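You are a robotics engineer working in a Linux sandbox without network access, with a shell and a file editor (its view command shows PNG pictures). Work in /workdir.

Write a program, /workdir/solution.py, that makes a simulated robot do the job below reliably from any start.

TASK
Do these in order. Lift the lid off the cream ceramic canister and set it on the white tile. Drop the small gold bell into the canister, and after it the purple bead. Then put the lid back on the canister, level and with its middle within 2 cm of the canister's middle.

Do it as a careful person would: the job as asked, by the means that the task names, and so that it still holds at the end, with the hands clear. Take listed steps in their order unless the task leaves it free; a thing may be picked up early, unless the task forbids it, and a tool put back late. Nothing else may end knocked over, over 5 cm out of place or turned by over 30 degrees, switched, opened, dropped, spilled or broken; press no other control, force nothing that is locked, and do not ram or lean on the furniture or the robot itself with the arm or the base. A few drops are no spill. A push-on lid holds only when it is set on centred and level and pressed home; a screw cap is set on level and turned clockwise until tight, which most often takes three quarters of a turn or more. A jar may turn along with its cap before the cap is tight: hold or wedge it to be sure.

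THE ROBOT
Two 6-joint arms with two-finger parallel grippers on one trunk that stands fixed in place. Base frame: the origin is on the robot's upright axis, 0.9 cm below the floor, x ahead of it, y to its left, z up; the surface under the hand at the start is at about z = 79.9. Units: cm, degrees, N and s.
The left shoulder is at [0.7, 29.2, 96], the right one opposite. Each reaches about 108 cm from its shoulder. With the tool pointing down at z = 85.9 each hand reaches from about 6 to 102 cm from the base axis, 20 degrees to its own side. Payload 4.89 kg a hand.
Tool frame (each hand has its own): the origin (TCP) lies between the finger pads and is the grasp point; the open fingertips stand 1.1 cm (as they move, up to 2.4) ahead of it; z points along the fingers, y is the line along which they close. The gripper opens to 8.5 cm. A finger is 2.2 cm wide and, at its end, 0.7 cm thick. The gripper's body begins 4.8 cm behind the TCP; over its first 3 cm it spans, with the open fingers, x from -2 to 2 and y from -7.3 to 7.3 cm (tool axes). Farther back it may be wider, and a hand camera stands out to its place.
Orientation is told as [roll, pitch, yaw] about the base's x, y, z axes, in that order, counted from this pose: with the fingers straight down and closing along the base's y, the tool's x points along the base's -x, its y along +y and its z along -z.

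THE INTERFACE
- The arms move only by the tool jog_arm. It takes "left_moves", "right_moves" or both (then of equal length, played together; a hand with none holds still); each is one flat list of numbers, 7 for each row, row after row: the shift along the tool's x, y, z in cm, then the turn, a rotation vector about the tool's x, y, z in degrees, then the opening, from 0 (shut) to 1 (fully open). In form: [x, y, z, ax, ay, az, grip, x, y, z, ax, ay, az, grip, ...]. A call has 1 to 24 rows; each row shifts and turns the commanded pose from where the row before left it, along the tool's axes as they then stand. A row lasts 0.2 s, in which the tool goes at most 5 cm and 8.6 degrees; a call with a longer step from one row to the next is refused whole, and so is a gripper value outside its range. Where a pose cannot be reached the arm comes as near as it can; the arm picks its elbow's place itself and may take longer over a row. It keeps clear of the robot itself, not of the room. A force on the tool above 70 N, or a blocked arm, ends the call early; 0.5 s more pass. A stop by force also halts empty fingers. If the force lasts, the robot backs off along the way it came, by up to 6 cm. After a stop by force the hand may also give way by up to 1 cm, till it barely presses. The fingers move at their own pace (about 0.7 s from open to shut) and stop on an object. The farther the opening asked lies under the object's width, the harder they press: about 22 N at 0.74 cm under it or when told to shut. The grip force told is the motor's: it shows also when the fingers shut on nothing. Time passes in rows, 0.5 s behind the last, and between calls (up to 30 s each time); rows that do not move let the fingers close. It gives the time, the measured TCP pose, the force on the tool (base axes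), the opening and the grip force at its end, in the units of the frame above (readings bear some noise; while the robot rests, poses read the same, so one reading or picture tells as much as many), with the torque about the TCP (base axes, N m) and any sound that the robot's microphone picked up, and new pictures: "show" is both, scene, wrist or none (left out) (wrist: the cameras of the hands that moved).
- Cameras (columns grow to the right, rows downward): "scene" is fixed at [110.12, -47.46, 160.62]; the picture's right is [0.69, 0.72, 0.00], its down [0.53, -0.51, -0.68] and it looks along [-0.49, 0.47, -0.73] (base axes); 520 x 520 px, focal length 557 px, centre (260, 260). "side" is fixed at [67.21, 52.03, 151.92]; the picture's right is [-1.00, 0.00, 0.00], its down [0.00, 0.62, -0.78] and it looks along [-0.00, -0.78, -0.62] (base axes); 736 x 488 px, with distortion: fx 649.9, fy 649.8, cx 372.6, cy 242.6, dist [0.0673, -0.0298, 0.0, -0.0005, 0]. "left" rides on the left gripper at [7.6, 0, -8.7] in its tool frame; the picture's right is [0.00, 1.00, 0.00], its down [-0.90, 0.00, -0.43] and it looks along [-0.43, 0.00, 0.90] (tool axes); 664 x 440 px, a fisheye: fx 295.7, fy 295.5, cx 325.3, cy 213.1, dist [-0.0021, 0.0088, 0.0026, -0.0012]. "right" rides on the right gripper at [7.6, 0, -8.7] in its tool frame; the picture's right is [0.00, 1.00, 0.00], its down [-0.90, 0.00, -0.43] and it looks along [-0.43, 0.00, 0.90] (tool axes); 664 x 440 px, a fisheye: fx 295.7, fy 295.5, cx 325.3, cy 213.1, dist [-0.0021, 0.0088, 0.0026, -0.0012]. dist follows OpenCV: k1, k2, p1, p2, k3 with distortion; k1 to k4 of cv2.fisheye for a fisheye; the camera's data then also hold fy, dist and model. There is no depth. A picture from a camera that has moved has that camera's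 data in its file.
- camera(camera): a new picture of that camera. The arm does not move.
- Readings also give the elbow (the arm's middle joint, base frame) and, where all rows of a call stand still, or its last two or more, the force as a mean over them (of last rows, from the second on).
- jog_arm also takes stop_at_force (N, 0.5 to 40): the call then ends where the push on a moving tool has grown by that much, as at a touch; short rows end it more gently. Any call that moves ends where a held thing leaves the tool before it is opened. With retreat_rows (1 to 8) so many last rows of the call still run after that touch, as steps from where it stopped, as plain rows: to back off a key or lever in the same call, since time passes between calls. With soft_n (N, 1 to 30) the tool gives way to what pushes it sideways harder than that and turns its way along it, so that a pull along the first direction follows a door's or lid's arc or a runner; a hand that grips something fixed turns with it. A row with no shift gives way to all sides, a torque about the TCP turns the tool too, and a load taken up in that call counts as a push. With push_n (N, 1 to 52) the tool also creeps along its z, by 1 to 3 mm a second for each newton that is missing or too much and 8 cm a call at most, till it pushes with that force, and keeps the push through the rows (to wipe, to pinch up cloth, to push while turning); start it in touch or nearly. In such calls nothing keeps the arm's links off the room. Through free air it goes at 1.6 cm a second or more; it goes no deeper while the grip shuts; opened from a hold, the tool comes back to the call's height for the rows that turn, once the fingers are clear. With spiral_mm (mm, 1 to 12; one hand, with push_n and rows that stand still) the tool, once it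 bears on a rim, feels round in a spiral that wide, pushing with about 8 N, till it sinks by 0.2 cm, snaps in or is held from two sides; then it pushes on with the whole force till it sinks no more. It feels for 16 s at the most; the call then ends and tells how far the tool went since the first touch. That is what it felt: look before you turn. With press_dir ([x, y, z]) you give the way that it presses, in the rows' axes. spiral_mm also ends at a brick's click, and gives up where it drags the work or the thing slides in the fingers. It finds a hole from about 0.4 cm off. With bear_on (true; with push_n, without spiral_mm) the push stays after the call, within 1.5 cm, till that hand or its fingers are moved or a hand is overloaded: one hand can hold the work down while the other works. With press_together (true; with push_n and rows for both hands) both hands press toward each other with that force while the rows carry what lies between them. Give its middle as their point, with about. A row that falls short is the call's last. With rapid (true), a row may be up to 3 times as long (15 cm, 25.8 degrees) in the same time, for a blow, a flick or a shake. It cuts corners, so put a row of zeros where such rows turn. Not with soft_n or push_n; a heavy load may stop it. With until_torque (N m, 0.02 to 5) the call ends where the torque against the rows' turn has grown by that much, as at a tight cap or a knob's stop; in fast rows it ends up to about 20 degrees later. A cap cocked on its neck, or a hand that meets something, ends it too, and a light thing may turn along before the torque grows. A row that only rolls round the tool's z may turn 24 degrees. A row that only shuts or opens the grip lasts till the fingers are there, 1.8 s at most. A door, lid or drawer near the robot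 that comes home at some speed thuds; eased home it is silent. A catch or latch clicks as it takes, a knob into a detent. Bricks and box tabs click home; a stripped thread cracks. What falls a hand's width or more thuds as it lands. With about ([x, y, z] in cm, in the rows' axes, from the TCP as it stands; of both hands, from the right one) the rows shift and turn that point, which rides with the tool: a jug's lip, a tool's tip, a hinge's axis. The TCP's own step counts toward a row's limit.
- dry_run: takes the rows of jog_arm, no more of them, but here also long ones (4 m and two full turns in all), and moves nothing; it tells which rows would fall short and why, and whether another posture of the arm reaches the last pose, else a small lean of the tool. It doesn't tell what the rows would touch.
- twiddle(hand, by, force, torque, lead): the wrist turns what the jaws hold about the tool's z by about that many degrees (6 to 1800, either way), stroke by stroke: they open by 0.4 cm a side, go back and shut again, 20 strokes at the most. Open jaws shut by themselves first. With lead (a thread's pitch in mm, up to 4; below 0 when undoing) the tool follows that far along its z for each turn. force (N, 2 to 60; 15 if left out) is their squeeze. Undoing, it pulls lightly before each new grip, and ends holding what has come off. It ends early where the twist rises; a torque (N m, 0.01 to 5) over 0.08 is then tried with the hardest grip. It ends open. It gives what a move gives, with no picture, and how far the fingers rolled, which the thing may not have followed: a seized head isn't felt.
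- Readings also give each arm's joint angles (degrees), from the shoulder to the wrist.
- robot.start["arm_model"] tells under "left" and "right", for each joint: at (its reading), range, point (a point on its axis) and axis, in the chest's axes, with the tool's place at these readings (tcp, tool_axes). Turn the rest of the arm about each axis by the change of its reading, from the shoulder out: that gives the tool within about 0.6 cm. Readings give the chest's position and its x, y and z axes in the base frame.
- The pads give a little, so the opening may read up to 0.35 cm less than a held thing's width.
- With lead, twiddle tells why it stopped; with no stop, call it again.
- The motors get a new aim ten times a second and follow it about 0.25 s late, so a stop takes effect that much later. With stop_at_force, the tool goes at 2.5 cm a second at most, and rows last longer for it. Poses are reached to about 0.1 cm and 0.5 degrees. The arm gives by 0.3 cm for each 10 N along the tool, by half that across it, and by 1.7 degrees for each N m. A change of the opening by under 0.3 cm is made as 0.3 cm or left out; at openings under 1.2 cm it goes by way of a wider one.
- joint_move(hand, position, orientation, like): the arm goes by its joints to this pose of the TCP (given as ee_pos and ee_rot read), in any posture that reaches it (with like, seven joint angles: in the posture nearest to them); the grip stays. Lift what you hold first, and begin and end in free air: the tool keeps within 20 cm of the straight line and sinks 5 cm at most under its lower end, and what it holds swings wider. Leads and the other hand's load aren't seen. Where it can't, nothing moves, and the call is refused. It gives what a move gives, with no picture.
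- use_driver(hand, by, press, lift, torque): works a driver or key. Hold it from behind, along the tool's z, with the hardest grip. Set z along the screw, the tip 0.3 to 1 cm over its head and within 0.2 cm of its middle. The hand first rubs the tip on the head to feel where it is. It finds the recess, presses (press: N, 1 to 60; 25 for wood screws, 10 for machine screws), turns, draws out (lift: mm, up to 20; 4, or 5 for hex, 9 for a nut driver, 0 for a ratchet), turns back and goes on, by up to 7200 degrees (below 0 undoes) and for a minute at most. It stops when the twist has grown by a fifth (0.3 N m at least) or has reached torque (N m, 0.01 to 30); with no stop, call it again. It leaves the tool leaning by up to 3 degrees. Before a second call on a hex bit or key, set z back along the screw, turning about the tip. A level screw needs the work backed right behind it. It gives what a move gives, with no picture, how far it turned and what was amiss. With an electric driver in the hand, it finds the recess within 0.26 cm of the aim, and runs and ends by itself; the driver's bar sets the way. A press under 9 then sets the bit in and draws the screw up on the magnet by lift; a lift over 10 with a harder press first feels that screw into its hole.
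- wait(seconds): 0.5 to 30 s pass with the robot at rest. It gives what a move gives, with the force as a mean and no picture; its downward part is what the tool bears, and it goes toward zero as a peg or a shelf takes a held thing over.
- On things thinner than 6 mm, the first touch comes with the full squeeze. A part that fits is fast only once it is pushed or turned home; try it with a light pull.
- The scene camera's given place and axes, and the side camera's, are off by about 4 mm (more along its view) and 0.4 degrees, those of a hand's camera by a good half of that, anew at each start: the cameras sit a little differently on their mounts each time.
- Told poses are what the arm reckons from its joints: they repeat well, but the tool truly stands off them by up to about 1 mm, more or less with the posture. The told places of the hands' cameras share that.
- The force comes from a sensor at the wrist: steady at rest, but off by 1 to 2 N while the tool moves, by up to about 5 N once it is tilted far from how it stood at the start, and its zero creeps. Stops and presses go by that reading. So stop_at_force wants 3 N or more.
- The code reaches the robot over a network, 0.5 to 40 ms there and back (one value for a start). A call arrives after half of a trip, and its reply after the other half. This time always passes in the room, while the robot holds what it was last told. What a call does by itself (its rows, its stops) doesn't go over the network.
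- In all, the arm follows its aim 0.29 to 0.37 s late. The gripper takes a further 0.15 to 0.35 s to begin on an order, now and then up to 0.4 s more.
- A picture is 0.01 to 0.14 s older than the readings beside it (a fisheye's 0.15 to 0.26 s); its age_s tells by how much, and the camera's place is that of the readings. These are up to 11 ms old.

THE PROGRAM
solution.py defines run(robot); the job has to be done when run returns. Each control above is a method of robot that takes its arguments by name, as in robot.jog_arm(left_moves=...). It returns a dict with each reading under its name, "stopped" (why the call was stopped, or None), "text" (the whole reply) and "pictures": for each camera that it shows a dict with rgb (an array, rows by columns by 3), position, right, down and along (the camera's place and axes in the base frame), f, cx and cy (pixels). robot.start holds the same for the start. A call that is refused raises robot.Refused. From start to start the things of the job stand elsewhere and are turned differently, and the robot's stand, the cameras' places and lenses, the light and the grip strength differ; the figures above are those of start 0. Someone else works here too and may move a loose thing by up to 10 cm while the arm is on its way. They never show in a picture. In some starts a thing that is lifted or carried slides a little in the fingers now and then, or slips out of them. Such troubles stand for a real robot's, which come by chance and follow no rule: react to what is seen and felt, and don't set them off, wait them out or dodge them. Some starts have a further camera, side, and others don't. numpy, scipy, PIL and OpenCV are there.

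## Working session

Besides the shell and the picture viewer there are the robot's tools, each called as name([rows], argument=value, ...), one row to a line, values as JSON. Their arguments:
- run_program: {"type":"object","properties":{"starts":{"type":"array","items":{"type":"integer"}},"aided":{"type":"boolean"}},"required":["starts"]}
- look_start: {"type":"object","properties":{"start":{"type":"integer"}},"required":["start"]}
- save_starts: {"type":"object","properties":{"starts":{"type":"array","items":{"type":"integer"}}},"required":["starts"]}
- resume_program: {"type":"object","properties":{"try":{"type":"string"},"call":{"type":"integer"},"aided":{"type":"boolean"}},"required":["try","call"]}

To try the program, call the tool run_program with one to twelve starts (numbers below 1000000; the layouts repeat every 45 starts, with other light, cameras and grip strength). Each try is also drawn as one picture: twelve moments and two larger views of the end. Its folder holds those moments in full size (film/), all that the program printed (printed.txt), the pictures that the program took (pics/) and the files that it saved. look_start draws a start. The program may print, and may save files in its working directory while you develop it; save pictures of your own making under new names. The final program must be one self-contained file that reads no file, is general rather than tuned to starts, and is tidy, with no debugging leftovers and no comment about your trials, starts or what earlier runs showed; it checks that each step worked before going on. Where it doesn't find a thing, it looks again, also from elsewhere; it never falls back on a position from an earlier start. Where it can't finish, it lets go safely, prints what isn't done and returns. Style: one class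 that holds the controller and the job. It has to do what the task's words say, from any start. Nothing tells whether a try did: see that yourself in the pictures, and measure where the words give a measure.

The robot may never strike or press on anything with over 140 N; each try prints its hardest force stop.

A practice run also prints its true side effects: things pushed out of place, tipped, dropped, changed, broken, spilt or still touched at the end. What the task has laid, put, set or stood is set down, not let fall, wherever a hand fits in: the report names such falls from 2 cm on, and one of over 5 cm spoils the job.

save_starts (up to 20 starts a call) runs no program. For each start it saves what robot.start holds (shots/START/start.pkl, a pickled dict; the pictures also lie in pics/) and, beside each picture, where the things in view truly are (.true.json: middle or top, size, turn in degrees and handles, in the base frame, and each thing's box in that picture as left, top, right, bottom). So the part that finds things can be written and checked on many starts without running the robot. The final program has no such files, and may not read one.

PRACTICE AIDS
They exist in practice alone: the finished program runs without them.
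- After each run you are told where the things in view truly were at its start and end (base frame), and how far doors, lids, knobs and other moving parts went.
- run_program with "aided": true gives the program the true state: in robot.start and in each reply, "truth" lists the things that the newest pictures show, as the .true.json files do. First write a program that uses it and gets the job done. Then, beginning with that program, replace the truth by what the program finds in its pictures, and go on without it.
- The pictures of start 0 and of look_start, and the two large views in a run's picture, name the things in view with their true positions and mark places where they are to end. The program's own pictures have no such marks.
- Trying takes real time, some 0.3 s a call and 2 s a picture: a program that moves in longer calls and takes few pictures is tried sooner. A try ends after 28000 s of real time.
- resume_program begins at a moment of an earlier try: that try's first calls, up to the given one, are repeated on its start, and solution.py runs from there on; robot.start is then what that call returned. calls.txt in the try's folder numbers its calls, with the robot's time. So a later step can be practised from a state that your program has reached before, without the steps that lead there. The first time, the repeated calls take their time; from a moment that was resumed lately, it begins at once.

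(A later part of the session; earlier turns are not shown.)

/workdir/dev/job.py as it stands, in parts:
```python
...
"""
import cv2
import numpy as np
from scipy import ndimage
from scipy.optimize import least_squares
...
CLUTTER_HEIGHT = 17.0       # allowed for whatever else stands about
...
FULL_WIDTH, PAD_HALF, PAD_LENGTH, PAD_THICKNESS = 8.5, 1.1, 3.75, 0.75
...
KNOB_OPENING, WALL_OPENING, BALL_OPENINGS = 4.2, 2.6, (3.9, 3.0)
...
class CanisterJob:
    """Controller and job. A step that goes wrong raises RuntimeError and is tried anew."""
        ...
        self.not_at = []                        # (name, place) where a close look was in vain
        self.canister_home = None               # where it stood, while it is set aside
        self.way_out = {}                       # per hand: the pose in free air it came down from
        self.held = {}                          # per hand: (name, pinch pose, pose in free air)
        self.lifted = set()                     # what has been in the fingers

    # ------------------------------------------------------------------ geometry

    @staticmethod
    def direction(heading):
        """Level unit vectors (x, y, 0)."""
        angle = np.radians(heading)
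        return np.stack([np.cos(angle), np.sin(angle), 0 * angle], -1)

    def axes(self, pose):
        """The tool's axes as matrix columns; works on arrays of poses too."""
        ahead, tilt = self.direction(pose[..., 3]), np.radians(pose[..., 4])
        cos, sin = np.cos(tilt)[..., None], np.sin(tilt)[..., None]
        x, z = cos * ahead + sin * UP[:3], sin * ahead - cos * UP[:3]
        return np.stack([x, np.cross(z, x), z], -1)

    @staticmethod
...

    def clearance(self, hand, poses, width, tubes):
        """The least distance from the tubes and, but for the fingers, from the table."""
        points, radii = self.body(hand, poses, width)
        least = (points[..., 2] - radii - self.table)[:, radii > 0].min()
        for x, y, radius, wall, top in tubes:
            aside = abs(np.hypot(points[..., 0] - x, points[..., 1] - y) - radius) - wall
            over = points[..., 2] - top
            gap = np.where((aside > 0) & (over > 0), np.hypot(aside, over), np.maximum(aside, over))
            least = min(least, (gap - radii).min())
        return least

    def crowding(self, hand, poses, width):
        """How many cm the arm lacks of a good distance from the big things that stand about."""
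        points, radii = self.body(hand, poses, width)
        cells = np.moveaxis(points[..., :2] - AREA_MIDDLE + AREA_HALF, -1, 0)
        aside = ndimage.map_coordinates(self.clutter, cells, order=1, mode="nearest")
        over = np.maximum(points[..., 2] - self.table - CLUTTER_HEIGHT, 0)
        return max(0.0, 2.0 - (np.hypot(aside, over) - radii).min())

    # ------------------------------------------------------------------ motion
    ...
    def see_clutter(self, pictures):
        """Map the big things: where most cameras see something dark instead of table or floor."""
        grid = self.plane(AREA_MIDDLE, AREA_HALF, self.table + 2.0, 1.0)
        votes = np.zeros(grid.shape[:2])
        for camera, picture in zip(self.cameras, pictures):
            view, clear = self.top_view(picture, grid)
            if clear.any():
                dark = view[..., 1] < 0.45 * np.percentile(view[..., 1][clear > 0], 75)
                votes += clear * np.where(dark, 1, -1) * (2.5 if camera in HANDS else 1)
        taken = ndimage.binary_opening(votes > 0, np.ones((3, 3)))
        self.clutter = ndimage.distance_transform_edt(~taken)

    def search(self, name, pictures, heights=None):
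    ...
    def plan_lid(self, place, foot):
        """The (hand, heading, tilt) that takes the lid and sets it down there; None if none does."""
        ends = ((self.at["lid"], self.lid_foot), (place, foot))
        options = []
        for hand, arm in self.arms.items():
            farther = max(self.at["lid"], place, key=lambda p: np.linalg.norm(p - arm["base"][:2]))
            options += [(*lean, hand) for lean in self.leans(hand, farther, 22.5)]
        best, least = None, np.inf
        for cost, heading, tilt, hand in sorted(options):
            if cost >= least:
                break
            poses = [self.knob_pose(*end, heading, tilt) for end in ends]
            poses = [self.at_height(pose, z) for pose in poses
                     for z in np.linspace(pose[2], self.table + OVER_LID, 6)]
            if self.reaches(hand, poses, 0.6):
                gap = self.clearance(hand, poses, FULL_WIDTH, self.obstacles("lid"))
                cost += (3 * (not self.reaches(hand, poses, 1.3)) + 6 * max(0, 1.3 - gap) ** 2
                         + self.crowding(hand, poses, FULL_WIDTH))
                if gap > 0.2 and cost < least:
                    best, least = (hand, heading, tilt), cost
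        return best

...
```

View /workdir/dev/m1.png

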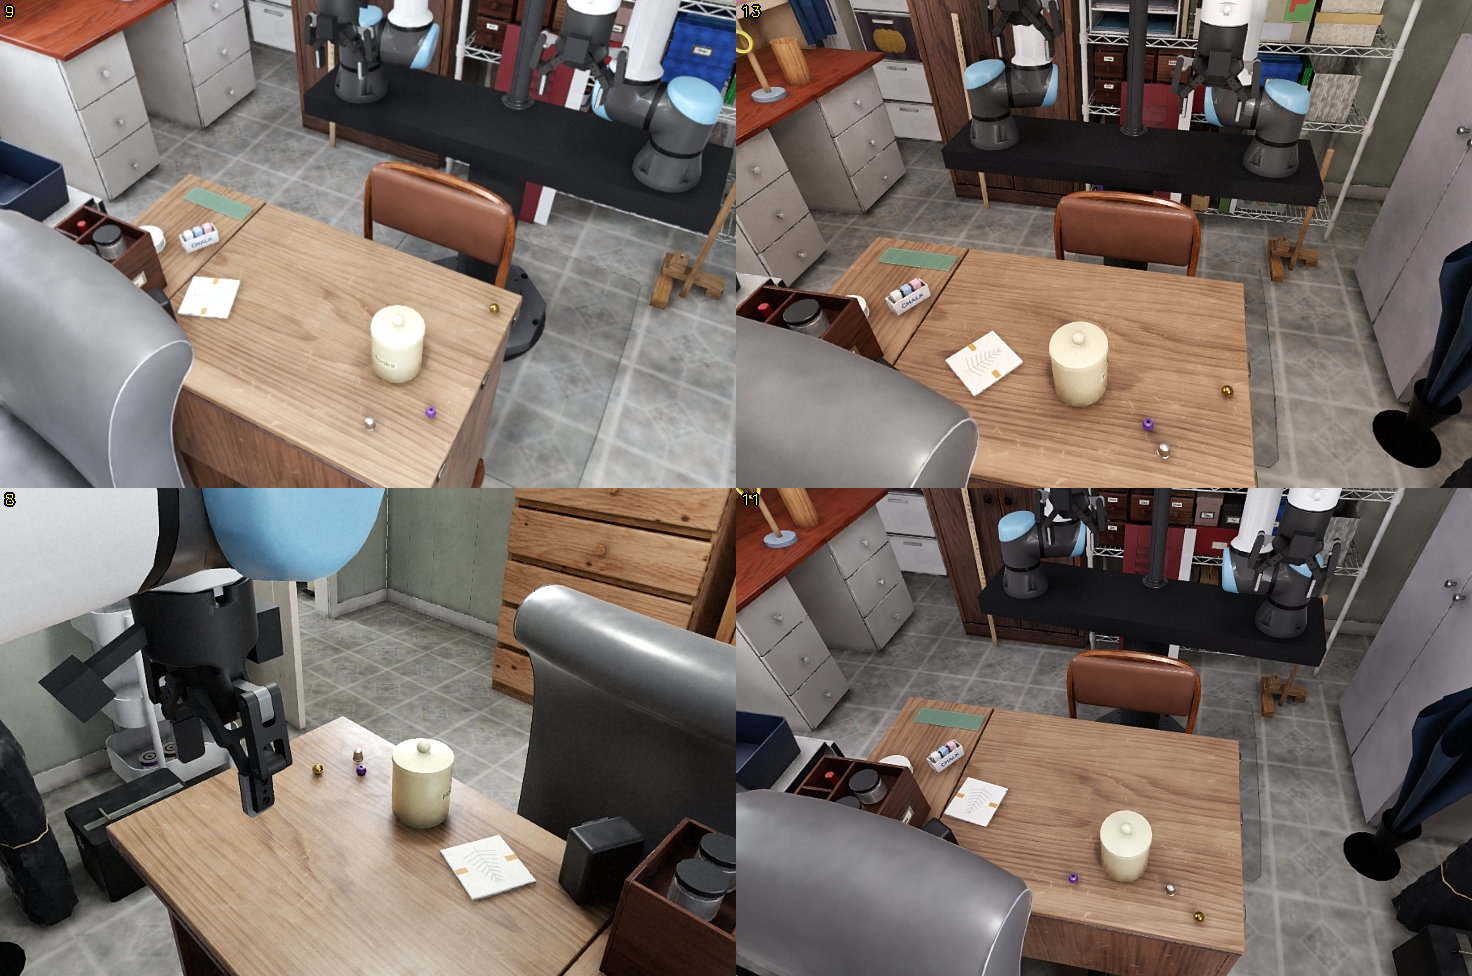

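```bash
cd /workdir/dev && python3 - <<'E'
s=open('job.py').read()
s=s.replace('''import cv2
import numpy as np
''','''from contextlib import suppress

import cv2
import numpy as np
''',1)
s=s.replace('''    def clearance(self, hand, poses, width, tubes):''','''    @staticmethod
    def gap(aside, over):
        """The distance of a point that far beside and over an upright body; below 0 inside."""
        return np.where((aside > 0) & (over > 0), np.hypot(aside, over), np.maximum(aside, over))

    def clearance(self, hand, poses, width, tubes):''',1)
s=s.replace('''            over = points[..., 2] - top
            gap = np.where((aside > 0) & (over > 0), np.hypot(aside, over), np.maximum(aside, over))
            least = min(least, (gap - radii).min())
''','''            least = min(least, (self.gap(aside, points[..., 2] - top) - radii).min())
''',1)
s=s.replace('''        over = np.maximum(points[..., 2] - self.table - CLUTTER_HEIGHT, 0)
        return max(0.0, 2.0 - (np.hypot(aside, over) - radii).min())
''','''        gap = self.gap(aside, points[..., 2] - self.table - CLUTTER_HEIGHT)
        return max(0.0, (0.5 + 1.25 * radii - gap).max())
''',1)
s=s.replace('''        taken = ndimage.binary_opening(votes > 0, np.ones((3, 3)))
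        self.clutter = ndimage.distance_transform_edt(~taken)
''','''        patches = ndimage.label(ndimage.binary_opening(votes > 0, np.ones((3, 3))))[0]
        taken = (patches > 0) & (np.bincount(patches.ravel())[patches] > 60)
        self.clutter = ndimage.distance_transform_edt(~taken) - ndimage.distance_transform_edt(taken)
''',1)
s=s.replace("+ self.crowding(hand, poses, FULL_WIDTH))\n                if gap > 0.2","+ self.crowding(hand, poses, KNOB_OPENING))\n                if gap > 0.2")
open('job.py','w').write(s)
E
time python3 t2.py
```

```text
0 lid right 33 22 | bell right w3.9 [30.8 17.5] gap 2.3 cr 0.0 | bead right w3.9 [35.1 17.5] gap 3.7 cr 0.0 0.6s
1 lid right 33 22 | bell left w3.9 [-27.6  17.5] gap 8.6 cr 0.0 | bead left w3.9 [-27.2  17.5] gap 8.6 cr 0.0 0.7s
2 lid right 41 30 | bell left w3.9 [-38.9  17.5] gap 6.0 cr 0.0 | bead left w3.9 [28.4 17.5] gap 1.3 cr 0.0 1.6s
3 lid right 44 25 | bell left w3.9 [-90.3  17.5] gap 2.4 cr 0.1 | bead left w3.9 [-16.7  17.5] gap 8.6 cr 0.0 2.7s
4 lid right 38 22 | bell left w3.9 [-20.8  17.5] gap 8.6 cr 0.0 | bead left w3.9 [-44.7  17.5] gap 1.3 cr 0.0 0.8s
5 lid right 29 22 | bell left w3.9 [-34.5  17.5] gap 4.7 cr 0.0 | bead left w3.9 [-35.3  40. ] gap 1.8 cr 0.0 1.1s
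6 lid right 47 35 | bell left w3.9 [-76.2  27.5] gap 1.0 cr 0.1 | bead left w3.9 [ 1.6 22.5] gap 2.2 cr 0.0 2.8s
7 lid left -32 30 | bell left w3.9 [-33.4  17.5] gap 5.5 cr 0.0 | bead left w3.9 [-25.3  17.5] gap 7.9 cr 0.0 0.6s
8 lid right 30 22 | bell left w3.9 [-26.2  17.5] gap 8.6 cr 0.0 | bead left w3.9 [-28.5  17.5] gap 4.0 cr 0.0 0.6s
9 lid right 38 22 | bell left w3.9 [-109.3   17.5] gap 8.6 cr 0.0 | bead left w3.9 [-49.6  17.5] gap 1.4 cr 0.0 5.5s
10 lid right 35 25 | bell left w3.9 [-26.8  17.5] gap 8.6 cr 0.0 | bead left w3.9 [-29.2  17.5] gap 8.6 cr 0.0 0.6s
11 lid left -47 42 | bell left w3.9 [-17.5  17.5] gap 5.4 cr 0.0 | bead right w3.9 [46.5 45. ] gap 1.3 cr 0.0 1.7s
12 lid left -42 22 | bell left w3.9 [-26.9  17.5] gap 3.8 cr 0.0 | bead left w3.9 [-24.9  17.5] gap 4.2 cr 0.0 0.7s
13 lid left -45 22 | bell left w3.9 [-53.8  17.5] gap 8.6 cr 0.0 | bead left w3.9 [-40.8  17.5] gap 2.9 cr 0.0 1.6s
14 lid left -54 22 | bell left w3.9 [-79.7  17.5] gap 1.4 cr 0.0 ROOM [-4.  0.] | bead left w3.9 [-27.9  25. ] gap 2.5 cr 0.0 2.2s
15 lid right 35 22 | bell right w3.9 [34.9 17.5] gap 1.4 cr 0.0 ROOM [-4.  0.] | bead left w3.9 [-27.4  27.5] gap 2.1 cr 0.0 1.6s
16 lid right 35 22 | bell left w3.9 [-32.9  17.5] gap 4.1 cr 0.0 ROOM [-4.  0.] | bead right w3.9 [31.5 15. ] gap 1.1 cr 0.0 2.8s
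17 lid right 41 28 | bell left w3.9 [-55.8  25. ] gap 1.3 cr 0.0 | bead left w3.9 [-23.5  17.5] gap 2.3 cr 0.0 1.1s
18 lid left -39 38 | bell left w3.9 [-18.3  17.5] gap 8.6 cr 0.0 | bead left w3.9 [-20.2  17.5] gap 5.3 cr 0.0 0.5s
19 lid left -45 22 | bell right w3.9 [62.4 17.5] gap 5.2 cr 0.0 | bead left w3.9 [-27.9  17.5] gap 6.6 cr 0.0 1.2s
real	0m31.988s
user	0m31.680s
sys	0m0.085s
```

```bash
cd /workdir/dev && cat > wrap.py <<'E'


# ---------------------------------------------------------------- development wrapper
np.set_printoptions(precision=2, suppress=True, linewidth=200)
_N = {"lid": "canister lid", "canister": "canister", "tile": "fern tile", "bell": "jingle bell", "bead": "wooden bead", "thimble": "thimble"}


def _p(*a):
    with open("log.txt", "a") as f:
        print(*a, file=f)


class _Spy:
    def __init__(s, r):
        s.r, s.start, s.Refused, s.T, s.n = r, r.start, r.Refused, {}, 0
        s.note(r.start)

    def note(s, x):
        for t in x.get("truth") or []:
            if t["name"] in _N.values():
                o = s.T.get(t["name"])
                if o is None or np.linalg.norm(np.subtract(o["centre"], t["centre"])) > 0.15 or abs(o["tilt"] - t["tilt"]) > 1:
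                    _p("        true", t["name"], t["centre"], "yaw", t["yaw"], "tilt", t["tilt"])
                s.T[t["name"]] = t

    def camera(s, **k):
        x = s.r.camera(**k)
        s.n += 1
        _p("    %d cam" % s.n, k["camera"])
        s.note(x)
        return x

    def wait(s, **k):
        s.n += 1
        return s.r.wait(**k)

    def jog_arm(s, **k):
        x = s.r.jog_arm(**k)
        s.n += 1
        h = "left" if "left_moves" in k else "right"
        heard = [l for l in x["text"].split("\n") if l.startswith("heard")]
        _p("    %d ." % s.n, x["clock"], h[0], x[h + "_ee_pos"], x[h + "_ee_rot"], "F", x[h + "_contact_force"], "w", x[h + "_width"], (x["stopped"] or "").replace("the force on the tool changed by as much as was asked", "TOUCH")[:130], *heard)
        return x


def _log(name):
    f = getattr(CanisterJob, name)

    def g(self, *a, **k):
        args = [x for x in a if isinstance(x, str)]
        try:
            r = f(self, *a, **k)
        except RuntimeError as e:
            _p("!!", name, args, e)
            raise
        t = self.robot.T.get(_N.get(args[0])) if args else None
        extra = ""
        if name in ("see", "search"):
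            extra = "at %s" % self.at[args[0]]
        if t and name in ("see", "search"):
            extra += " ERR %s" % (self.at[args[0]] - t["centre"][:2])
        if name in ("touch_down", "survey") and "canister" in self.robot.T:
            extra = "tableERR %.2f" % (self.table - self.robot.T["canister"]["foot_top_z"][0])
        if name == "see_trinkets":
            extra = str(np.array(self.trinkets).tolist() and np.array(self.trinkets).round(1).tolist())
        o = r[1] if name == "look_with_lid" else r
        _p("*", name, args, str(o).replace("np.float64", "").replace("np.float32", "").replace("array", "")[:150], extra)
        return r
    setattr(CanisterJob, name, g)


for _n in "survey search spot see spot_near fit_circle lid_rise plan_lid plan_pick plan_room touch_down look_with_lid lies_inside see_trinkets open_canister close_canister drop_ball move_canister recover".split():
    if hasattr(CanisterJob, _n):
        _log(_n)


def run(robot):
    j = CanisterJob(_Spy(robot))
    j.run()
    _p("mount", j.mount_error)
E
cat job.py wrap.py > ../solution.py
```

```text
(no output)
```

run_program(starts=[16,2,9,11], aided=true)

```text
start 16: the program ran to its end; ended at 225 s after 154 calls; force stops 0; side effects: none; picture: runs/004_start16/film.png
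truly, at the start (base frame, cm): canister lid middle [85.6, -5.3, 91.0], turned -56.0 degrees; fern tile middle [86.5, -20.9, 79.9], turned -11.0 degrees; jingle bell middle [85.7, 8.3, 80.6], turned -144.0 degrees; canister middle [85.6, -5.2, 84.6], turned -56.0 degrees; wooden bead middle [94.3, -7.2, 80.4], turned 11.0 degrees; chalk stick middle [72.5, -42.3, 82.0], turned 150.0 degrees
truly, at the end (base frame, cm): canister lid middle [86.2, -5.1, 91.0], turned -56.0 degrees; fern tile middle [86.5, -20.9, 79.9], turned -11.0 degrees; jingle bell middle [87.1, -4.5, 81.0], turned -6.0 degrees; canister middle [86.2, -5.2, 84.6], turned -69.0 degrees; wooden bead middle [84.9, -8.0, 80.8], turned -128.0 degrees; quilting ruler middle [61.9, -48.4, 79.8], turned -180.0 degrees; chalk stick middle [72.5, -42.3, 82.0], turned 150.0 degrees; chalk stick middle [74.3, -43.4, 82.0], turned 150.0 degrees; chalk box middle [74.3, -43.4, 81.2], turned 150.0 degrees; chalk stick middle [76.2, -44.4, 82.0], turned 150.0 degrees
truly, parts that move: sewing cabinet lid turns from 0 (shut) to 180 (open) degrees: -0 at the start, -0 to -0 on the way, -0 at the end
The job is done.

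start 2: the program ran to its end; ended at 270 s after 205 calls; force stops 0; side effects: none; picture: runs/004_start2/film.png
truly, at the start (base frame, cm): canister lid middle [86.8, 17.5, 90.8], turned 66.0 degrees; fern tile middle [86.8, -19.9, 79.7], turned 124.0 degrees; jingle bell middle [77.1, 2.8, 80.4], turned -33.0 degrees; canister middle [86.8, 17.5, 84.4], turned 66.0 degrees; wooden bead middle [94.3, 7.0, 80.2], turned -156.0 degrees; chalk stick middle [68.2, -39.9, 81.8], turned 145.0 degrees; chalk stick middle [69.9, -41.1, 81.8], turned 145.0 degrees; chalk box middle [69.9, -41.1, 81.0], turned 145.0 degrees; chalk stick middle [71.7, -42.3, 81.8], turned 145.0 degrees; quilting ruler middle [57.1, -45.0, 79.5], turned 175.0 degrees; pin jar middle [87.6, -46.2, 93.4], turned -115.0 degrees; sewing cabinet lid middle [78.9, -5.6, 78.5], turned to -0.0 degrees (shut 0.0, open 180.0)
truly, at the end (base frame, cm): canister lid middle [87.0, -19.8, 81.9], turned 68.0 degrees; fern tile middle [86.8, -19.9, 79.7], turned 124.0 degrees; jingle bell middle [86.8, 14.8, 80.8], turned -43.0 degrees; canister middle [86.8, 17.5, 84.4], turned 66.0 degrees; quilting ruler middle [57.1, -45.0, 79.5], turned 175.0 degrees; chalk stick middle [68.2, -39.9, 81.8], turned 145.0 degrees; chalk stick middle [69.9, -41.1, 81.8], turned 145.0 degrees; chalk box middle [69.9, -41.1, 81.0], turned 145.0 degrees; chalk stick middle [71.7, -42.3, 81.8], turned 145.0 degrees; pin jar middle [87.6, -46.2, 93.4], turned -115.0 degrees; ribbon spool middle [75.1, -51.6, 80.5], turned 89.0 degrees
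truly, parts that move: sewing cabinet lid turns from 0 (shut) to 180 (open) degrees: -0 at the start, -0 to -0 on the way, -0 at the end
Trying to drop the bead in: the bead is not to be seen in the canister.
Trying to drop the bead in: the bead is nowhere to be seen.
Trying to drop the bead in: the bead is nowhere to be seen.
Trying to drop the bead in: the bead is nowhere to be seen.
Trying to drop the bead in: the bead is nowhere to be seen.
Trying to drop the bead in: the bead is nowhere to be seen.
Not done: drop the bead in; have the canister in its place; put the lid back on.

start 9: the program ran to its end; ended at 199 s after 123 calls; force stops 0; side effects: none; picture: runs/004_start9/film.png
truly, at the start (base frame, cm): canister lid middle [86.2, 9.3, 90.4], turned 82.0 degrees; fern tile middle [89.5, -31.1, 79.3], turned -159.0 degrees; jingle bell middle [66.1, 20.9, 79.9], turned 106.0 degrees; canister middle [86.2, 9.3, 84.0], turned 82.0 degrees; wooden bead middle [93.1, 19.3, 79.8], turned 117.0 degrees
truly, at the end (base frame, cm): canister lid middle [86.1, 9.5, 90.4], turned 85.0 degrees; fern tile middle [89.5, -31.1, 79.3], turned -159.0 degrees; jingle bell middle [86.5, 7.7, 80.0], turned -168.0 degrees; canister middle [86.2, 9.3, 84.0], turned 82.0 degrees; wooden bead middle [87.6, 9.8, 80.2], turned -69.0 degrees; quilting ruler middle [65.3, -47.8, 79.1], turned 180.0 degrees; chalk stick middle [76.0, -41.8, 81.4], turned 150.0 degrees; chalk stick middle [77.8, -42.9, 81.4], turned 150.0 degrees; chalk box middle [77.8, -42.9, 80.6], turned 150.0 degrees; chalk stick middle [79.6, -43.9, 81.4], turned 150.0 degrees
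truly, parts that move: sewing cabinet lid turns from 0 (shut) to 180 (open) degrees: -0 at the start, -0 to -0 on the way, -0 at the end
Trying to drop the bell in: the bell has shifted.
The job is done.

start 11: the program ran to its end; ended at 194 s after 140 calls; force stops 0; side effects: none; picture: runs/004_start11/film.png
truly, at the start (base frame, cm): canister lid middle [94.5, 13.8, 90.3], turned -45.0 degrees; fern tile middle [89.5, -20.4, 79.2], turned -94.0 degrees; jingle bell middle [101.9, 29.3, 79.9], turned 66.0 degrees; canister middle [94.5, 13.8, 83.9], turned -45.0 degrees; wooden bead middle [100.9, 5.3, 79.7], turned -66.0 degrees
truly, at the end (base frame, cm): canister lid middle [94.4, 13.9, 90.3], turned -45.0 degrees; fern tile middle [89.5, -20.4, 79.2], turned -94.0 degrees; canister middle [94.5, 13.8, 83.9], turned -45.0 degrees; wooden bead middle [92.7, 12.8, 80.1], turned 43.0 degrees; quilting ruler middle [68.6, -38.1, 79.1], turned -175.0 degrees; chalk stick middle [78.8, -31.2, 81.3], turned 155.0 degrees; chalk stick middle [80.7, -32.1, 81.3], turned 155.0 degrees; chalk box middle [80.7, -32.1, 80.5], turned 155.0 degrees; chalk stick middle [82.6, -33.0, 81.3], turned 155.0 degrees
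truly, parts that move: sewing cabinet lid turns from 0 (shut) to 180 (open) degrees: -0 at the start, -0 to -0 on the way, -0 at the end
The job is done.
```

```bash
cd /workdir && cut -c1-170 runs/004_start16/log.txt | grep -v "cam \|spot_near\|fit_circle" | head -230
```

```text
        true canister lid [85.6, -5.3, 91.0] yaw -56.0 tilt 0
        true fern tile [86.5, -20.9, 79.9] yaw -11.0 tilt 0
        true jingle bell [85.7, 8.3, 80.6] yaw -144.0 tilt 0
        true canister [85.6, -5.2, 84.6] yaw -56.0 tilt 0
        true wooden bead [94.3, -7.2, 80.4] yaw 11.0 tilt 0
* spot ['lid'] (([87.25, -1.5 ]), (0.8898879)) 
* spot ['lid'] (([87. , -2.5]), (1.0377336)) 
* spot ['lid'] (([86.75, -4.  ]), (1.4991597)) 
* spot ['lid'] (([85.75, -5.  ]), (2.0340662)) 
* spot ['lid'] (([85.25, -5.25]), (2.4544652)) 
* spot ['lid'] (([84.5, -6. ]), (1.4183605)) 
* spot ['lid'] (([84.75, -7.5 ]), (0.91192937)) 
* spot ['lid'] (([84.5 , -8.25]), (0.8505106)) 
* search ['lid'] 90.9 at [85.25 -5.25] ERR [-0.35  0.05]
    1 . 2.6 r [52.16, -20.42, 114.31] [0.0, 0.0, 0.0] F [0.1, -0.1, 0.1] w 8.52 
    2 . 4.6 l [49.98, 34.01, 112.98] [-0.1, 0.0, 21.2] F [0.3, -0.8, 0.1] w 8.52 
    3 . 9.3 r [82.15, -5.18, 101.45] [0.0, 24.8, -144.3] F [0.6, -0.3, 1.1] w 8.52 
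        true thimble [96.3, 10.7, 80.7] yaw -180.0 tilt 0
* spot ['lid'] (([87.25, -1.5 ]), (0.9141352)) 
* spot ['lid'] (([87. , -2.5]), (1.0544078)) 
* spot ['lid'] (([86.5 , -4.25]), (1.7063125)) 
* spot ['lid'] (([85.75, -5.  ]), (2.933243)) 
* spot ['lid'] (([85.25, -5.25]), (3.32835)) 
* spot ['lid'] (([85.5 , -5.25]), (2.0279934)) 
* spot ['lid'] (([84.75, -7.5 ]), (0.91651714)) 
* spot ['lid'] (([84.5 , -8.25]), (0.8514697)) 
* search ['lid'] 90.9 at [85.25 -5.25] ERR [-0.35  0.05]
* see ['lid'] 0.3942853001600438 at [85.64 -5.22] ERR [0.04 0.08]
* lid_rise [] -0.3097485476557438 
* spot ['tile'] (([ 86.5 , -20.75]), (2.4690578)) 
* search ['tile'] 80.29025145234425 at [ 86.5  -20.75] ERR [0.   0.15]
* survey [] None tableERR 0.09
* plan_lid [] ('right', (34.784780157406104), (22.5)) 
    5 . 13.4 r [82.15, -5.18, 101.44] [0.0, 24.9, -144.2] F [0.3, -0.2, 0.8] w 8.52 
    6 . 15.1 r [86.15, -21.01, 98.23] [0.0, 22.7, -145.3] F [-1.1, -0.1, 0.5] w 8.52 
* see ['tile'] 0.20000000000007034 at [ 86.5  -20.95] ERR [-0.   -0.05]
    8 . 16.8 r [85.36, -5.34, 98.19] [0.0, 22.5, -145.1] F [-0.9, 0.0, -0.1] w 8.52 
* see ['lid'] 0.17154214730514047 at [85.56 -5.06] ERR [-0.04  0.24]
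* lid_rise [] 0.07188112993662799 
    10 . 18.5 r [85.27, -5.37, 96.95] [-0.2, 22.3, -145.1] F [0.3, 0.1, 0.7] w 4.2 
    11 . 20.4 r [85.25, -5.32, 94.24] [0.1, 22.4, -145.3] F [-0.1, -0.9, 1.0] w 4.2 
    12 . 23.5 r [85.27, -5.3, 93.45] [0.2, 22.4, -145.3] F [-0.2, -0.6, 2.5] w 4.2 stopped in row 13 (right hand): TOUCH; the commanded pose now lies on the row's line, a
* touch_down ['right'] -0.09902124049671102 tableERR 0.09
    13 . 24.4 r [85.18, -5.3, 93.97] [0.0, 22.9, -145.4] F [0.1, -0.4, 0.4] w 4.2 
    14 . 25.9 r [85.19, -5.3, 93.98] [0.1, 22.9, -145.4] F [0.2, -0.8, 0.2] w 2.04 
    15 . 27.1 r [85.18, -5.28, 95.36] [0.0, 22.9, -145.4] F [-0.2, -0.4, -0.2] w 2.04 
    16 . 28.2 r [85.27, -5.32, 98.25] [-0.4, 22.2, -145.0] F [0.2, 0.3, -1.3] w 2.04 
    17 . 30.5 r [86.11, -21.19, 98.2] [0.1, 22.5, -145.3] F [-0.2, 0.1, -0.6] w 2.04 
    18 . 35.4 r [86.24, -21.18, 87.64] [0.1, 22.5, -145.3] F [-0.1, -0.7, -0.8] w 2.04 
        true canister lid [86.5, -21.0, 84.7] yaw -56.0 tilt 0
* look_with_lid ['right'] [ 0.25  0.18 -3.4 ] 
    20 . 36.7 r [86.27, -21.15, 86.27] [0.1, 22.5, -145.3] F [-0.1, -1.2, 0.1] w 2.04 
    21 . 40.4 r [86.25, -21.15, 85.08] [0.0, 22.8, -145.0] F [-0.2, -0.7, 1.6] w 2.04 stopped in row 16 (right hand): TOUCH; the commanded pose now lies on the row's line
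* touch_down ['right'] -0.011238047245839766 tableERR 0.09
    22 . 41.6 r [86.25, -21.15, 85.08] [0.0, 22.8, -145.0] F [-0.3, -0.6, 0.9] w 2.6 
    23 . 42.9 r [86.25, -21.15, 85.08] [0.0, 22.8, -145.0] F [-0.4, -0.9, 1.1] w 3.41 
    24 . 44.2 r [86.24, -21.14, 89.1] [0.0, 22.8, -145.0] F [0.0, -0.4, 0.2] w 3.41 
    25 . 45.9 r [86.25, -21.14, 89.1] [0.0, 22.8, -145.0] F [-0.1, -0.2, 0.4] w 8.48 
    26 . 47.5 r [86.19, -21.16, 98.13] [0.2, 22.3, -144.9] F [-1.0, -0.3, 0.1] w 8.48 
        true canister lid [86.5, -21.0, 82.1] yaw -56.0 tilt 0
* see ['lid'] 0.05170653349434471 at [ 86.54 -20.92] ERR [0.04 0.08]
* see ['tile'] 5.54951617168815e-14 at [ 86.5  -20.95] ERR [-0.   -0.05]
* open_canister [] None 
* spot ['canister'] (([85.5 , -5.25]), (1.2479789)) 
* search ['canister'] 89.69025145234426 at [85.5  -5.25] ERR [-0.1  -0.05]
* spot ['bell'] (([85.5 ,  8.25]), (1.2032213)) 
* search ['bell'] 80.64025145234426 at [85.5   8.25] ERR [-0.2  -0.05]
* plan_pick ['bell'] ('left', 3.9, ([ 85.23,   8.43,  82.46, -33.01,  17.5 ]), ([ 85.23,   8.43,  94.69, -33.01,  17.5 ])) 
* plan_pick ['bell'] ('left', 3.9, ([ 85.23,   8.43,  82.46, -33.01,  17.5 ]), ([ 85.23,   8.43,  94.69, -33.01,  17.5 ])) 
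    32 . 49.2 l [50.0, 33.96, 112.98] [-0.1, 0.0, 21.2] F [0.2, -0.2, 0.3] w 8.52 
    33 . 52.0 r [49.95, -33.87, 112.65] [-0.1, 0.1, -154.1] F [-0.1, -0.9, -0.3] w 8.48 
    34 . 56.1 l [85.24, 8.47, 94.68] [0.0, 17.5, 147.3] F [0.1, 0.1, -0.1] w 8.52 
* see ['bell'] 0.5385164807136098 at [86.    8.05] ERR [ 0.3  -0.25]
* see ['canister'] 0.3770772408985019 at [85.82 -5.45] ERR [ 0.22 -0.25]
* see_trinkets [] None [[85.8, 8.2], [81.2, -5.9]]
* plan_pick ['bell'] ('left', 3.9, ([ 85.73,   8.23,  82.46, -33.  ,  17.5 ]), ([ 85.73,   8.23,  94.69, -33.  ,  17.5 ])) 
    36 . 57.9 l [85.78, 8.24, 94.71] [-0.1, 17.7, 146.7] F [0.1, 0.6, -0.4] w 3.93 
    37 . 62.3 l [85.62, 8.15, 85.45] [-0.2, 17.2, 146.7] F [-0.1, 0.2, 0.1] w 3.93 
* see ['bell'] 0.223606797750002 at [85.8   8.15] ERR [ 0.1  -0.15]
    39 . 64.2 l [85.52, 8.38, 82.79] [0.3, 17.6, 147.4] F [0.2, 0.0, 0.2] w 3.93 
    40 . 67.0 l [85.52, 8.38, 82.12] [-0.1, 17.7, 147.3] F [-0.3, 0.5, 0.6] w 3.93 stopped in row 11 (left hand): TOUCH; the commanded pose now lies on the row's line, as
* touch_down ['left'] -0.06679372209855217 tableERR 0.09
    41 . 67.9 l [85.61, 8.33, 82.32] [0.2, 17.2, 146.8] F [-0.4, 0.4, -0.7] w 3.93 
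    42 . 69.2 l [85.61, 8.34, 82.32] [0.2, 17.2, 146.8] F [-0.1, 0.3, -0.6] w 1.23 
    43 . 70.6 l [85.64, 8.18, 85.49] [-0.3, 17.8, 146.6] F [-0.1, 0.4, -1.0] w 1.23 
    44 . 72.3 l [85.77, 8.26, 94.68] [0.1, 17.3, 147.3] F [-0.3, 0.9, -1.2] w 1.23 
    45 . 74.3 l [85.49, -5.13, 94.76] [0.3, 22.5, 144.4] F [0.2, 1.0, -0.3] w 1.23 
        true jingle bell [85.7, -5.3, 93.0] yaw -154.0 tilt 5
* see ['canister'] 0.1898290636384195 at [85.64 -5.4 ] ERR [ 0.04 -0.2 ]
    47 . 76.1 l [85.32, -5.17, 91.99] [-0.2, 22.6, 144.2] F [-0.1, 0.1, -0.3] w 1.23 
    48 . 77.4 l [85.33, -5.17, 91.98] [-0.2, 22.6, 144.2] F [0.0, 0.2, -0.2] w 1.79  heard: thud
    49 . 78.7 l [85.33, -5.17, 91.99] [-0.2, 22.6, 144.2] F [0.0, 0.1, -0.3] w 2.6 
    50 . 79.7 l [85.3, -5.11, 94.71] [-0.2, 22.6, 144.2] F [-0.1, 0.8, -1.1] w 2.6 
    51 . 81.4 l [85.3, -5.11, 94.71] [-0.2, 22.6, 144.2] F [0.0, 0.7, -1.1] w 8.52 
    52 . 83.3 l [82.48, -2.84, 94.67] [0.0, 22.5, 139.4] F [-0.3, 0.3, -0.8] w 8.52 
        true jingle bell [86.2, -4.4, 81.0] yaw 6.0 tilt 180
* see ['canister'] inf at [85.64 -5.4 ] ERR [ 0.04 -0.1 ]
* spot ['canister'] (([85.75, -5.25]), (0.16969615)) 
    58 . 85.4 l [82.56, -2.76, 94.68] [0.0, 22.5, 139.4] F [-0.2, 0.5, -0.9] w 8.52 
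    59 . 86.9 l [82.63, 7.64, 101.62] [0.1, 24.8, 145.8] F [-0.1, 0.2, -1.0] w 8.52 
* spot ['canister'] (([85.75, -5.  ]), (0.243816)) 
    61 . 88.0 r [50.01, -33.85, 112.68] [-0.1, -0.1, -154.0] F [-0.1, 0.0, -0.1] w 8.48 
    62 . 90.7 l [50.09, 34.05, 112.67] [0.1, 0.3, 165.1] F [0.5, -0.5, -0.1] w 8.52 
    63 . 93.4 r [82.66, -18.41, 101.65] [0.1, 24.9, -152.6] F [-0.7, -0.9, 0.5] w 8.48 
* spot ['canister'] (([85.75, -5.25]), (0.42819104)) 
* search ['canister'] 89.69025145234426 at [85.75 -5.25] ERR [0.15 0.05]
    65 . 96.2 r [49.88, -33.87, 112.6] [-0.1, 0.2, -164.6] F [-0.2, 0.1, 0.5] w 8.48 
    66 . 99.7 l [82.5, -2.58, 94.67] [0.2, 22.1, 139.6] F [-0.6, 0.6, -0.1] w 8.52 
* see ['canister'] 0.27744528281644193 at [85.81 -5.52] ERR [ 0.21 -0.22]
* lies_inside ['bell', 'left'] True 
* drop_ball ['bell'] None 
* spot ['canister'] (([85.75, -5.25]), (0.16482018)) 
    72 . 100.9 l [82.51, -2.53, 94.64] [0.2, 22.3, 139.6] F [-0.7, 0.6, -0.5] w 8.52 
    73 . 102.4 l [82.88, 7.5, 101.69] [0.1, 25.3, 145.7] F [-0.1, 0.7, -0.8] w 8.52 
* spot ['canister'] (([85.75, -5.  ]), (0.23912345)) 
    75 . 103.5 r [49.92, -33.85, 112.62] [-0.1, 0.0, -164.6] F [0.1, 0.1, -0.2] w 8.48 
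    76 . 106.2 l [50.04, 33.91, 112.86] [-0.1, 0.0, 165.2] F [0.7, -0.4, -0.1] w 8.52 
    77 . 108.9 r [82.8, -18.55, 101.78] [0.1, 24.9, -152.8] F [0.5, -0.7, 0.9] w 8.48 
* spot ['canister'] (([85.75, -5.25]), (0.4465634)) 
* search ['canister'] 89.69025145234426 at [85.75 -5.25] ERR [0.15 0.05]
* spot ['bead'] (([94.25, -7.5 ]), (1.885765)) 
* search ['bead'] 80.49025145234425 at [94.25 -7.5 ] ERR [-0.05 -0.3 ]
* plan_pick ['bead'] None 
    79 . 111.8 r [82.8, -18.57, 101.78] [0.1, 25.1, -152.8] F [-0.5, -0.8, 0.4] w 8.48 
    80 . 113.5 r [73.86, -5.22, 101.74] [-0.2, 25.1, -142.0] F [-0.1, -0.8, 0.1] w 8.48 
* see_trinkets [] None [[86.6, -4.2]]
* plan_pick ['bead'] ('right', 3.9, ([94.04, -7.63, 82.42, 31.35, 12.5 ]), ([92.87, -8.34, 94.69, 31.35, 12.5 ])) 
* plan_room ['bead'] [81.75 -5.25] 
    82 . 114.8 r [73.82, -5.21, 101.76] [-0.3, 25.0, -142.0] F [0.0, -0.6, 0.5] w 8.48 
    83 . 116.1 r [82.35, -7.6, 94.66] [0.1, 22.3, -144.7] F [-0.5, -0.2, 0.4] w 8.48 
* see ['canister'] 0.10543715450743488 at [85.65 -5.23] ERR [0.05 0.07]
    85 . 117.9 r [87.98, -8.97, 94.69] [0.2, 20.4, -145.5] F [-0.7, -0.6, 0.4] w 2.56 
    86 . 120.5 r [88.07, -8.88, 89.93] [-0.2, 19.9, -145.6] F [-0.4, -0.6, 0.4] w 2.56 
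    87 . 121.8 r [88.08, -8.89, 89.92] [0.1, 19.8, -145.1] F [0.6, -1.2, 0.5] w 0.81 
    88 . 124.5 r [84.12, -8.84, 90.9] [0.0, 19.8, -145.2] F [0.8, -0.7, -1.4] w 0.81 
    89 . 125.4 r [84.14, -8.98, 90.76] [0.0, 20.3, -145.2] F [0.2, -0.4, -1.7] w 0.81 
    90 . 129.1 r [84.17, -8.96, 89.93] [-0.4, 20.1, -145.3] F [0.2, -0.3, 0.5] w 0.81 stopped in row 16 (right hand): TOUCH; the commanded pose now lies on the row's line
* touch_down ['right'] 0.059148133877073406 tableERR 0.09
    91 . 130.8 r [84.17, -8.96, 89.94] [-0.4, 20.1, -145.3] F [0.1, -0.3, 0.2] w 1.4 
    92 . 132.1 r [84.17, -8.96, 89.94] [-0.4, 20.1, -145.3] F [0.0, -0.1, 0.0] w 2.2 
    93 . 133.4 r [84.1, -8.91, 94.63] [0.3, 19.7, -145.1] F [-0.1, 0.2, -0.2] w 2.2 
* move_canister [] None 
* plan_pick ['bead'] ('right', 3.9, ([94.04, -7.63, 82.42, 31.35, 12.5 ]), ([92.87, -8.34, 94.69, 31.35, 12.5 ])) 
    94 . 135.6 r [84.1, -8.91, 94.65] [0.3, 19.7, -145.1] F [0.1, 0.3, -0.1] w 8.52 
    95 . 136.9 r [92.82, -8.33, 94.68] [-0.3, 12.6, -149.1] F [0.0, 0.0, -0.1] w 8.52 
        true jingle bell [82.9, -4.3, 81.0] yaw -1.0 tilt 180
        true canister [82.2, -5.1, 84.6] yaw -63.0 tilt 0
* see ['bead'] 0.4472135955003456 at [94.45 -7.1 ] ERR [0.15 0.1 ]
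* see ['canister'] inf at [81.75 -5.25] ERR [-0.45 -0.15]
* see_trinkets [] None [[94.7, -7.0], [105.1, 5.4]]
* plan_pick ['bead'] ('right', 3.9, ([94.19, -7.26, 82.44, 31.53, 15.  ]), ([94.19, -7.26, 94.69, 31.53, 15.  ])) 
    97 . 138.8 r [94.27, -7.25, 94.76] [0.0, 14.9, -148.2] F [-0.4, -0.4, 0.1] w 3.87 
    98 . 143.2 r [94.13, -7.3, 85.38] [0.3, 14.9, -148.5] F [0.3, 0.1, 0.8] w 3.87 
* see ['bead'] 0.14142135623736302 at [94.35 -7.2 ] ERR [0.05 0.  ]
    100 . 145.1 r [94.17, -7.33, 82.77] [0.1, 15.4, -148.5] F [-0.4, -0.5, 0.4] w 3.87 
    101 . 148.0 r [94.15, -7.32, 82.13] [-0.1, 15.0, -148.5] F [0.0, -0.1, 1.9] w 3.87 stopped in row 12 (right hand): TOUCH; the commanded pose now lies on the row's lin
* touch_down ['right'] -0.03844304453718905 tableERR 0.09
    102 . 148.9 r [94.07, -7.42, 82.32] [-0.1, 15.0, -148.5] F [0.0, -0.3, -0.3] w 3.87 
    103 . 150.2 r [94.07, -7.42, 82.43] [-0.1, 15.0, -148.5] F [-0.9, -1.2, 1.6] w 1.56 
    104 . 151.6 r [94.15, -7.2, 85.42] [-0.1, 15.0, -148.5] F [0.1, 0.5, -0.7] w 1.56 
    105 . 153.3 r [94.15, -7.25, 94.66] [-0.1, 14.9, -148.5] F [-0.4, -0.6, 0.7] w 1.56 
    106 . 155.3 r [81.42, -5.47, 94.65] [0.4, 22.4, -144.2] F [0.4, -1.0, -0.3] w 1.56 
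        true wooden bead [82.2, -5.0, 92.8] yaw 6.0 tilt 19
* see ['canister'] 0.4115297771250058 at [82.12 -5.06] ERR [-0.08  0.04]
    108 . 157.1 r [81.79, -5.3, 92.0] [-0.1, 22.3, -144.4] F [0.3, -0.2, 0.3] w 1.56 
    109 . 158.8 r [81.79, -5.3, 92.0] [-0.1, 22.3, -144.4] F [0.1, -0.2, 0.2] w 2.16 
    110 . 160.1 r [81.79, -5.3, 92.0] [-0.1, 22.3, -144.4] F [-0.1, -0.2, 0.3] w 2.96 
    111 . 161.2 r [81.83, -5.3, 94.7] [-0.1, 22.3, -144.4] F [-0.1, 0.0, -0.1] w 2.96 
    112 . 162.7 r [81.82, -5.3, 94.71] [-0.2, 22.7, -144.4] F [0.1, -0.1, -0.6] w 8.48 
    113 . 163.6 r [78.74, -7.47, 94.68] [-0.1, 22.4, -143.9] F [-0.5, -0.1, 1.2] w 8.48 
        true wooden bead [81.2, -8.0, 80.8] yaw -124.0 tilt 73
* see ['canister'] 0.053138586045294166 at [82.11 -5.12] ERR [-0.09 -0.02]
* lies_inside ['bead', 'right'] True 
* drop_ball ['bead'] None 
    115 . 164.5 r [78.69, -7.52, 94.68] [-0.1, 22.2, -143.9] F [-0.2, -0.3, 1.0] w 8.48 
    116 . 165.5 r [78.83, -7.51, 94.64] [0.3, 22.8, -144.2] F [-0.4, 0.2, 0.2] w 8.48 
* see ['canister'] 0.11803963358326501 at [82.21 -5.04] ERR [0.01 0.06]
    118 . 167.3 r [84.64, -8.61, 94.75] [-0.1, 20.0, -144.3] F [-0.8, -0.1, -0.4] w 2.6 
    119 . 169.9 r [84.72, -8.69, 89.89] [-0.1, 20.0, -144.3] F [0.1, -0.2, 0.5] w 2.6 
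    120 . 171.4 r [84.73, -8.7, 89.89] [0.1, 20.0, -143.7] F [-0.2, -0.3, 0.5] w 0.6 
    121 . 174.1 r [88.1, -8.92, 90.77] [0.2, 19.9, -144.2] F [-0.9, -0.7, -2.4] w 0.6 
    122 . 174.9 r [88.21, -8.86, 90.81] [-0.1, 19.8, -144.3] F [-0.4, -1.0, -1.3] w 0.6 
    123 . 178.8 r [88.27, -8.88, 89.9] [-0.1, 20.2, -144.3] F [-0.6, 0.3, 1.0] w 0.6 stopped in row 17 (right hand): TOUCH; the commanded pose now lies on the row's line,
* touch_down ['right'] 0.02914813387707227 tableERR 0.09
    124 . 180.1 r [88.27, -8.88, 89.9] [-0.1, 20.2, -144.3] F [-0.8, 0.3, 0.0] w 1.2 
    125 . 181.2 r [88.27, -8.88, 89.9] [-0.1, 20.2, -144.3] F [-0.8, 0.5, 0.0] w 2.0 
    126 . 182.4 r [88.18, -8.82, 94.61] [0.0, 20.0, -143.8] F [0.0, -0.3, 0.3] w 2.0 
* move_canister [] None 
* plan_lid [] ('right', (34.73503503368066), (22.5)) 
    127 . 184.5 r [88.17, -8.82, 94.65] [0.0, 20.0, -143.9] F [0.0, -0.3, -0.3] w 8.52 
    128 . 185.6 r [85.45, -5.49, 98.24] [0.3, 22.5, -145.2] F [-0.4, -0.4, 0.3] w 8.52 
        true jingle bell [87.1, -4.5, 81.0] yaw -6.0 tilt 180
        true canister [86.2, -5.2, 84.6] yaw -69.0 tilt 0
        true wooden bead [84.9, -8.0, 80.8] yaw -128.0 tilt 73
* see ['canister'] 0.4559515632488942 at [86.19 -5.13] ERR [-0.01  0.07]
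    130 . 188.1 r [86.22, -21.17, 97.99] [-0.2, 22.4, -145.3] F [0.6, 0.5, 0.1] w 8.52 
* see ['lid'] 0.030296489899990342 at [ 86.51 -20.91] ERR [0.01 0.09]
    132 . 193.5 r [86.2, -21.13, 89.23] [-0.2, 22.3, -145.4] F [-0.2, -0.4, 0.6] w 8.52 
* see ['lid'] 0.05170876938397234 at [ 86.56 -20.91] ERR [0.06 0.09]
* lid_rise [] 0.04726888958336417 
    134 . 195.1 r [86.22, -21.11, 88.1] [0.2, 22.8, -145.2] F [0.2, 0.0, 1.1] w 4.2 
    135 . 197.0 r [86.28, -21.17, 85.29] [0.2, 22.7, -145.2] F [0.3, -0.8, 0.6] w 4.2 
    136 . 199.9 r [86.3, -21.16, 84.53] [-0.3, 22.7, -145.4] F [0.3, -0.3, 1.6] w 4.2 stopped in row 12 (right hand): TOUCH; the commanded pose now lies on the row's line
* touch_down ['right'] -0.09440900014344322 tableERR 0.09
    137 . 200.8 r [86.19, -21.12, 85.0] [-0.1, 22.2, -145.3] F [-0.3, -1.5, -0.3] w 4.2 
    138 . 202.2 r [86.19, -21.12, 85.01] [-0.1, 22.2, -145.3] F [-0.4, -1.1, -0.4] w 2.04 
    139 . 203.5 r [86.21, -21.11, 86.46] [-0.2, 22.2, -145.3] F [0.4, -0.5, -1.1] w 2.04 
    140 . 205.4 r [86.17, -21.08, 98.22] [0.4, 22.3, -145.1] F [-0.1, -0.6, -0.5] w 2.04 
    141 . 207.5 r [79.74, -9.63, 98.21] [-0.2, 22.8, -145.3] F [-0.2, -0.7, -0.6] w 2.04 
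        true canister lid [80.1, -9.4, 95.3] yaw -56.0 tilt 1
* look_with_lid ['right'] [ 0.33  0.26 -3.38] 
* see ['canister'] 0.08059557786425095 at [86.22 -5.05] ERR [0.02 0.15]
    143 . 209.0 r [85.85, -5.28, 98.16] [0.0, 22.4, -145.2] F [-0.4, -0.1, -1.4] w 2.04 
    144 . 210.3 r [85.95, -5.25, 96.51] [0.0, 22.4, -145.2] F [-0.1, -0.4, -0.9] w 2.04 
        true canister lid [86.3, -5.1, 93.6] yaw -56.0 tilt 0
* look_with_lid ['right'] [ 0.32  0.23 -3.38] 
    146 . 211.6 r [85.88, -5.35, 95.16] [0.0, 22.4, -145.2] F [-0.6, 0.0, -0.3] w 2.04 
    147 . 215.6 r [85.9, -5.32, 93.91] [0.0, 22.5, -145.2] F [-0.3, -1.2, 0.5] w 2.04 stopped in row 17 (right hand): TOUCH; the commanded pose now lies on the row's line
* touch_down ['right'] -0.05990698664429317 tableERR 0.09
    148 . 216.8 r [85.9, -5.32, 93.91] [0.0, 22.5, -145.2] F [-0.1, -1.1, 0.2] w 2.6 
    149 . 218.1 r [85.9, -5.32, 93.91] [0.0, 22.5, -145.2] F [-0.2, -1.2, 0.1] w 3.41 
    150 . 219.4 r [85.84, -5.26, 97.87] [0.0, 22.5, -145.2] F [0.1, -1.5, -0.3] w 3.41 
    151 . 221.1 r [85.83, -5.25, 97.88] [0.0, 22.5, -145.2] F [0.0, -1.3, -0.3] w 8.52 
        true canister lid [86.2, -5.1, 91.0] yaw -56.0 tilt 0
    153 . 222.0 r [85.92, -5.33, 98.2] [0.0, 22.4, -145.2] F [0.1, -1.0, -0.1] w 8.52 
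* see ['lid'] 0.026666484954634258 at [86.21 -5.08] ERR [0.01 0.02]
* close_canister [] None 
    154 . 224.9 r [49.79, -33.8, 112.6] [0.0, 0.3, -166.3] F [-0.2, -0.1, -0.2] w 8.52 
mount {'left': array([-0.26,  0.18, -0.12]), 'right': array([-0.1 , -0.16, -0.22])}
```

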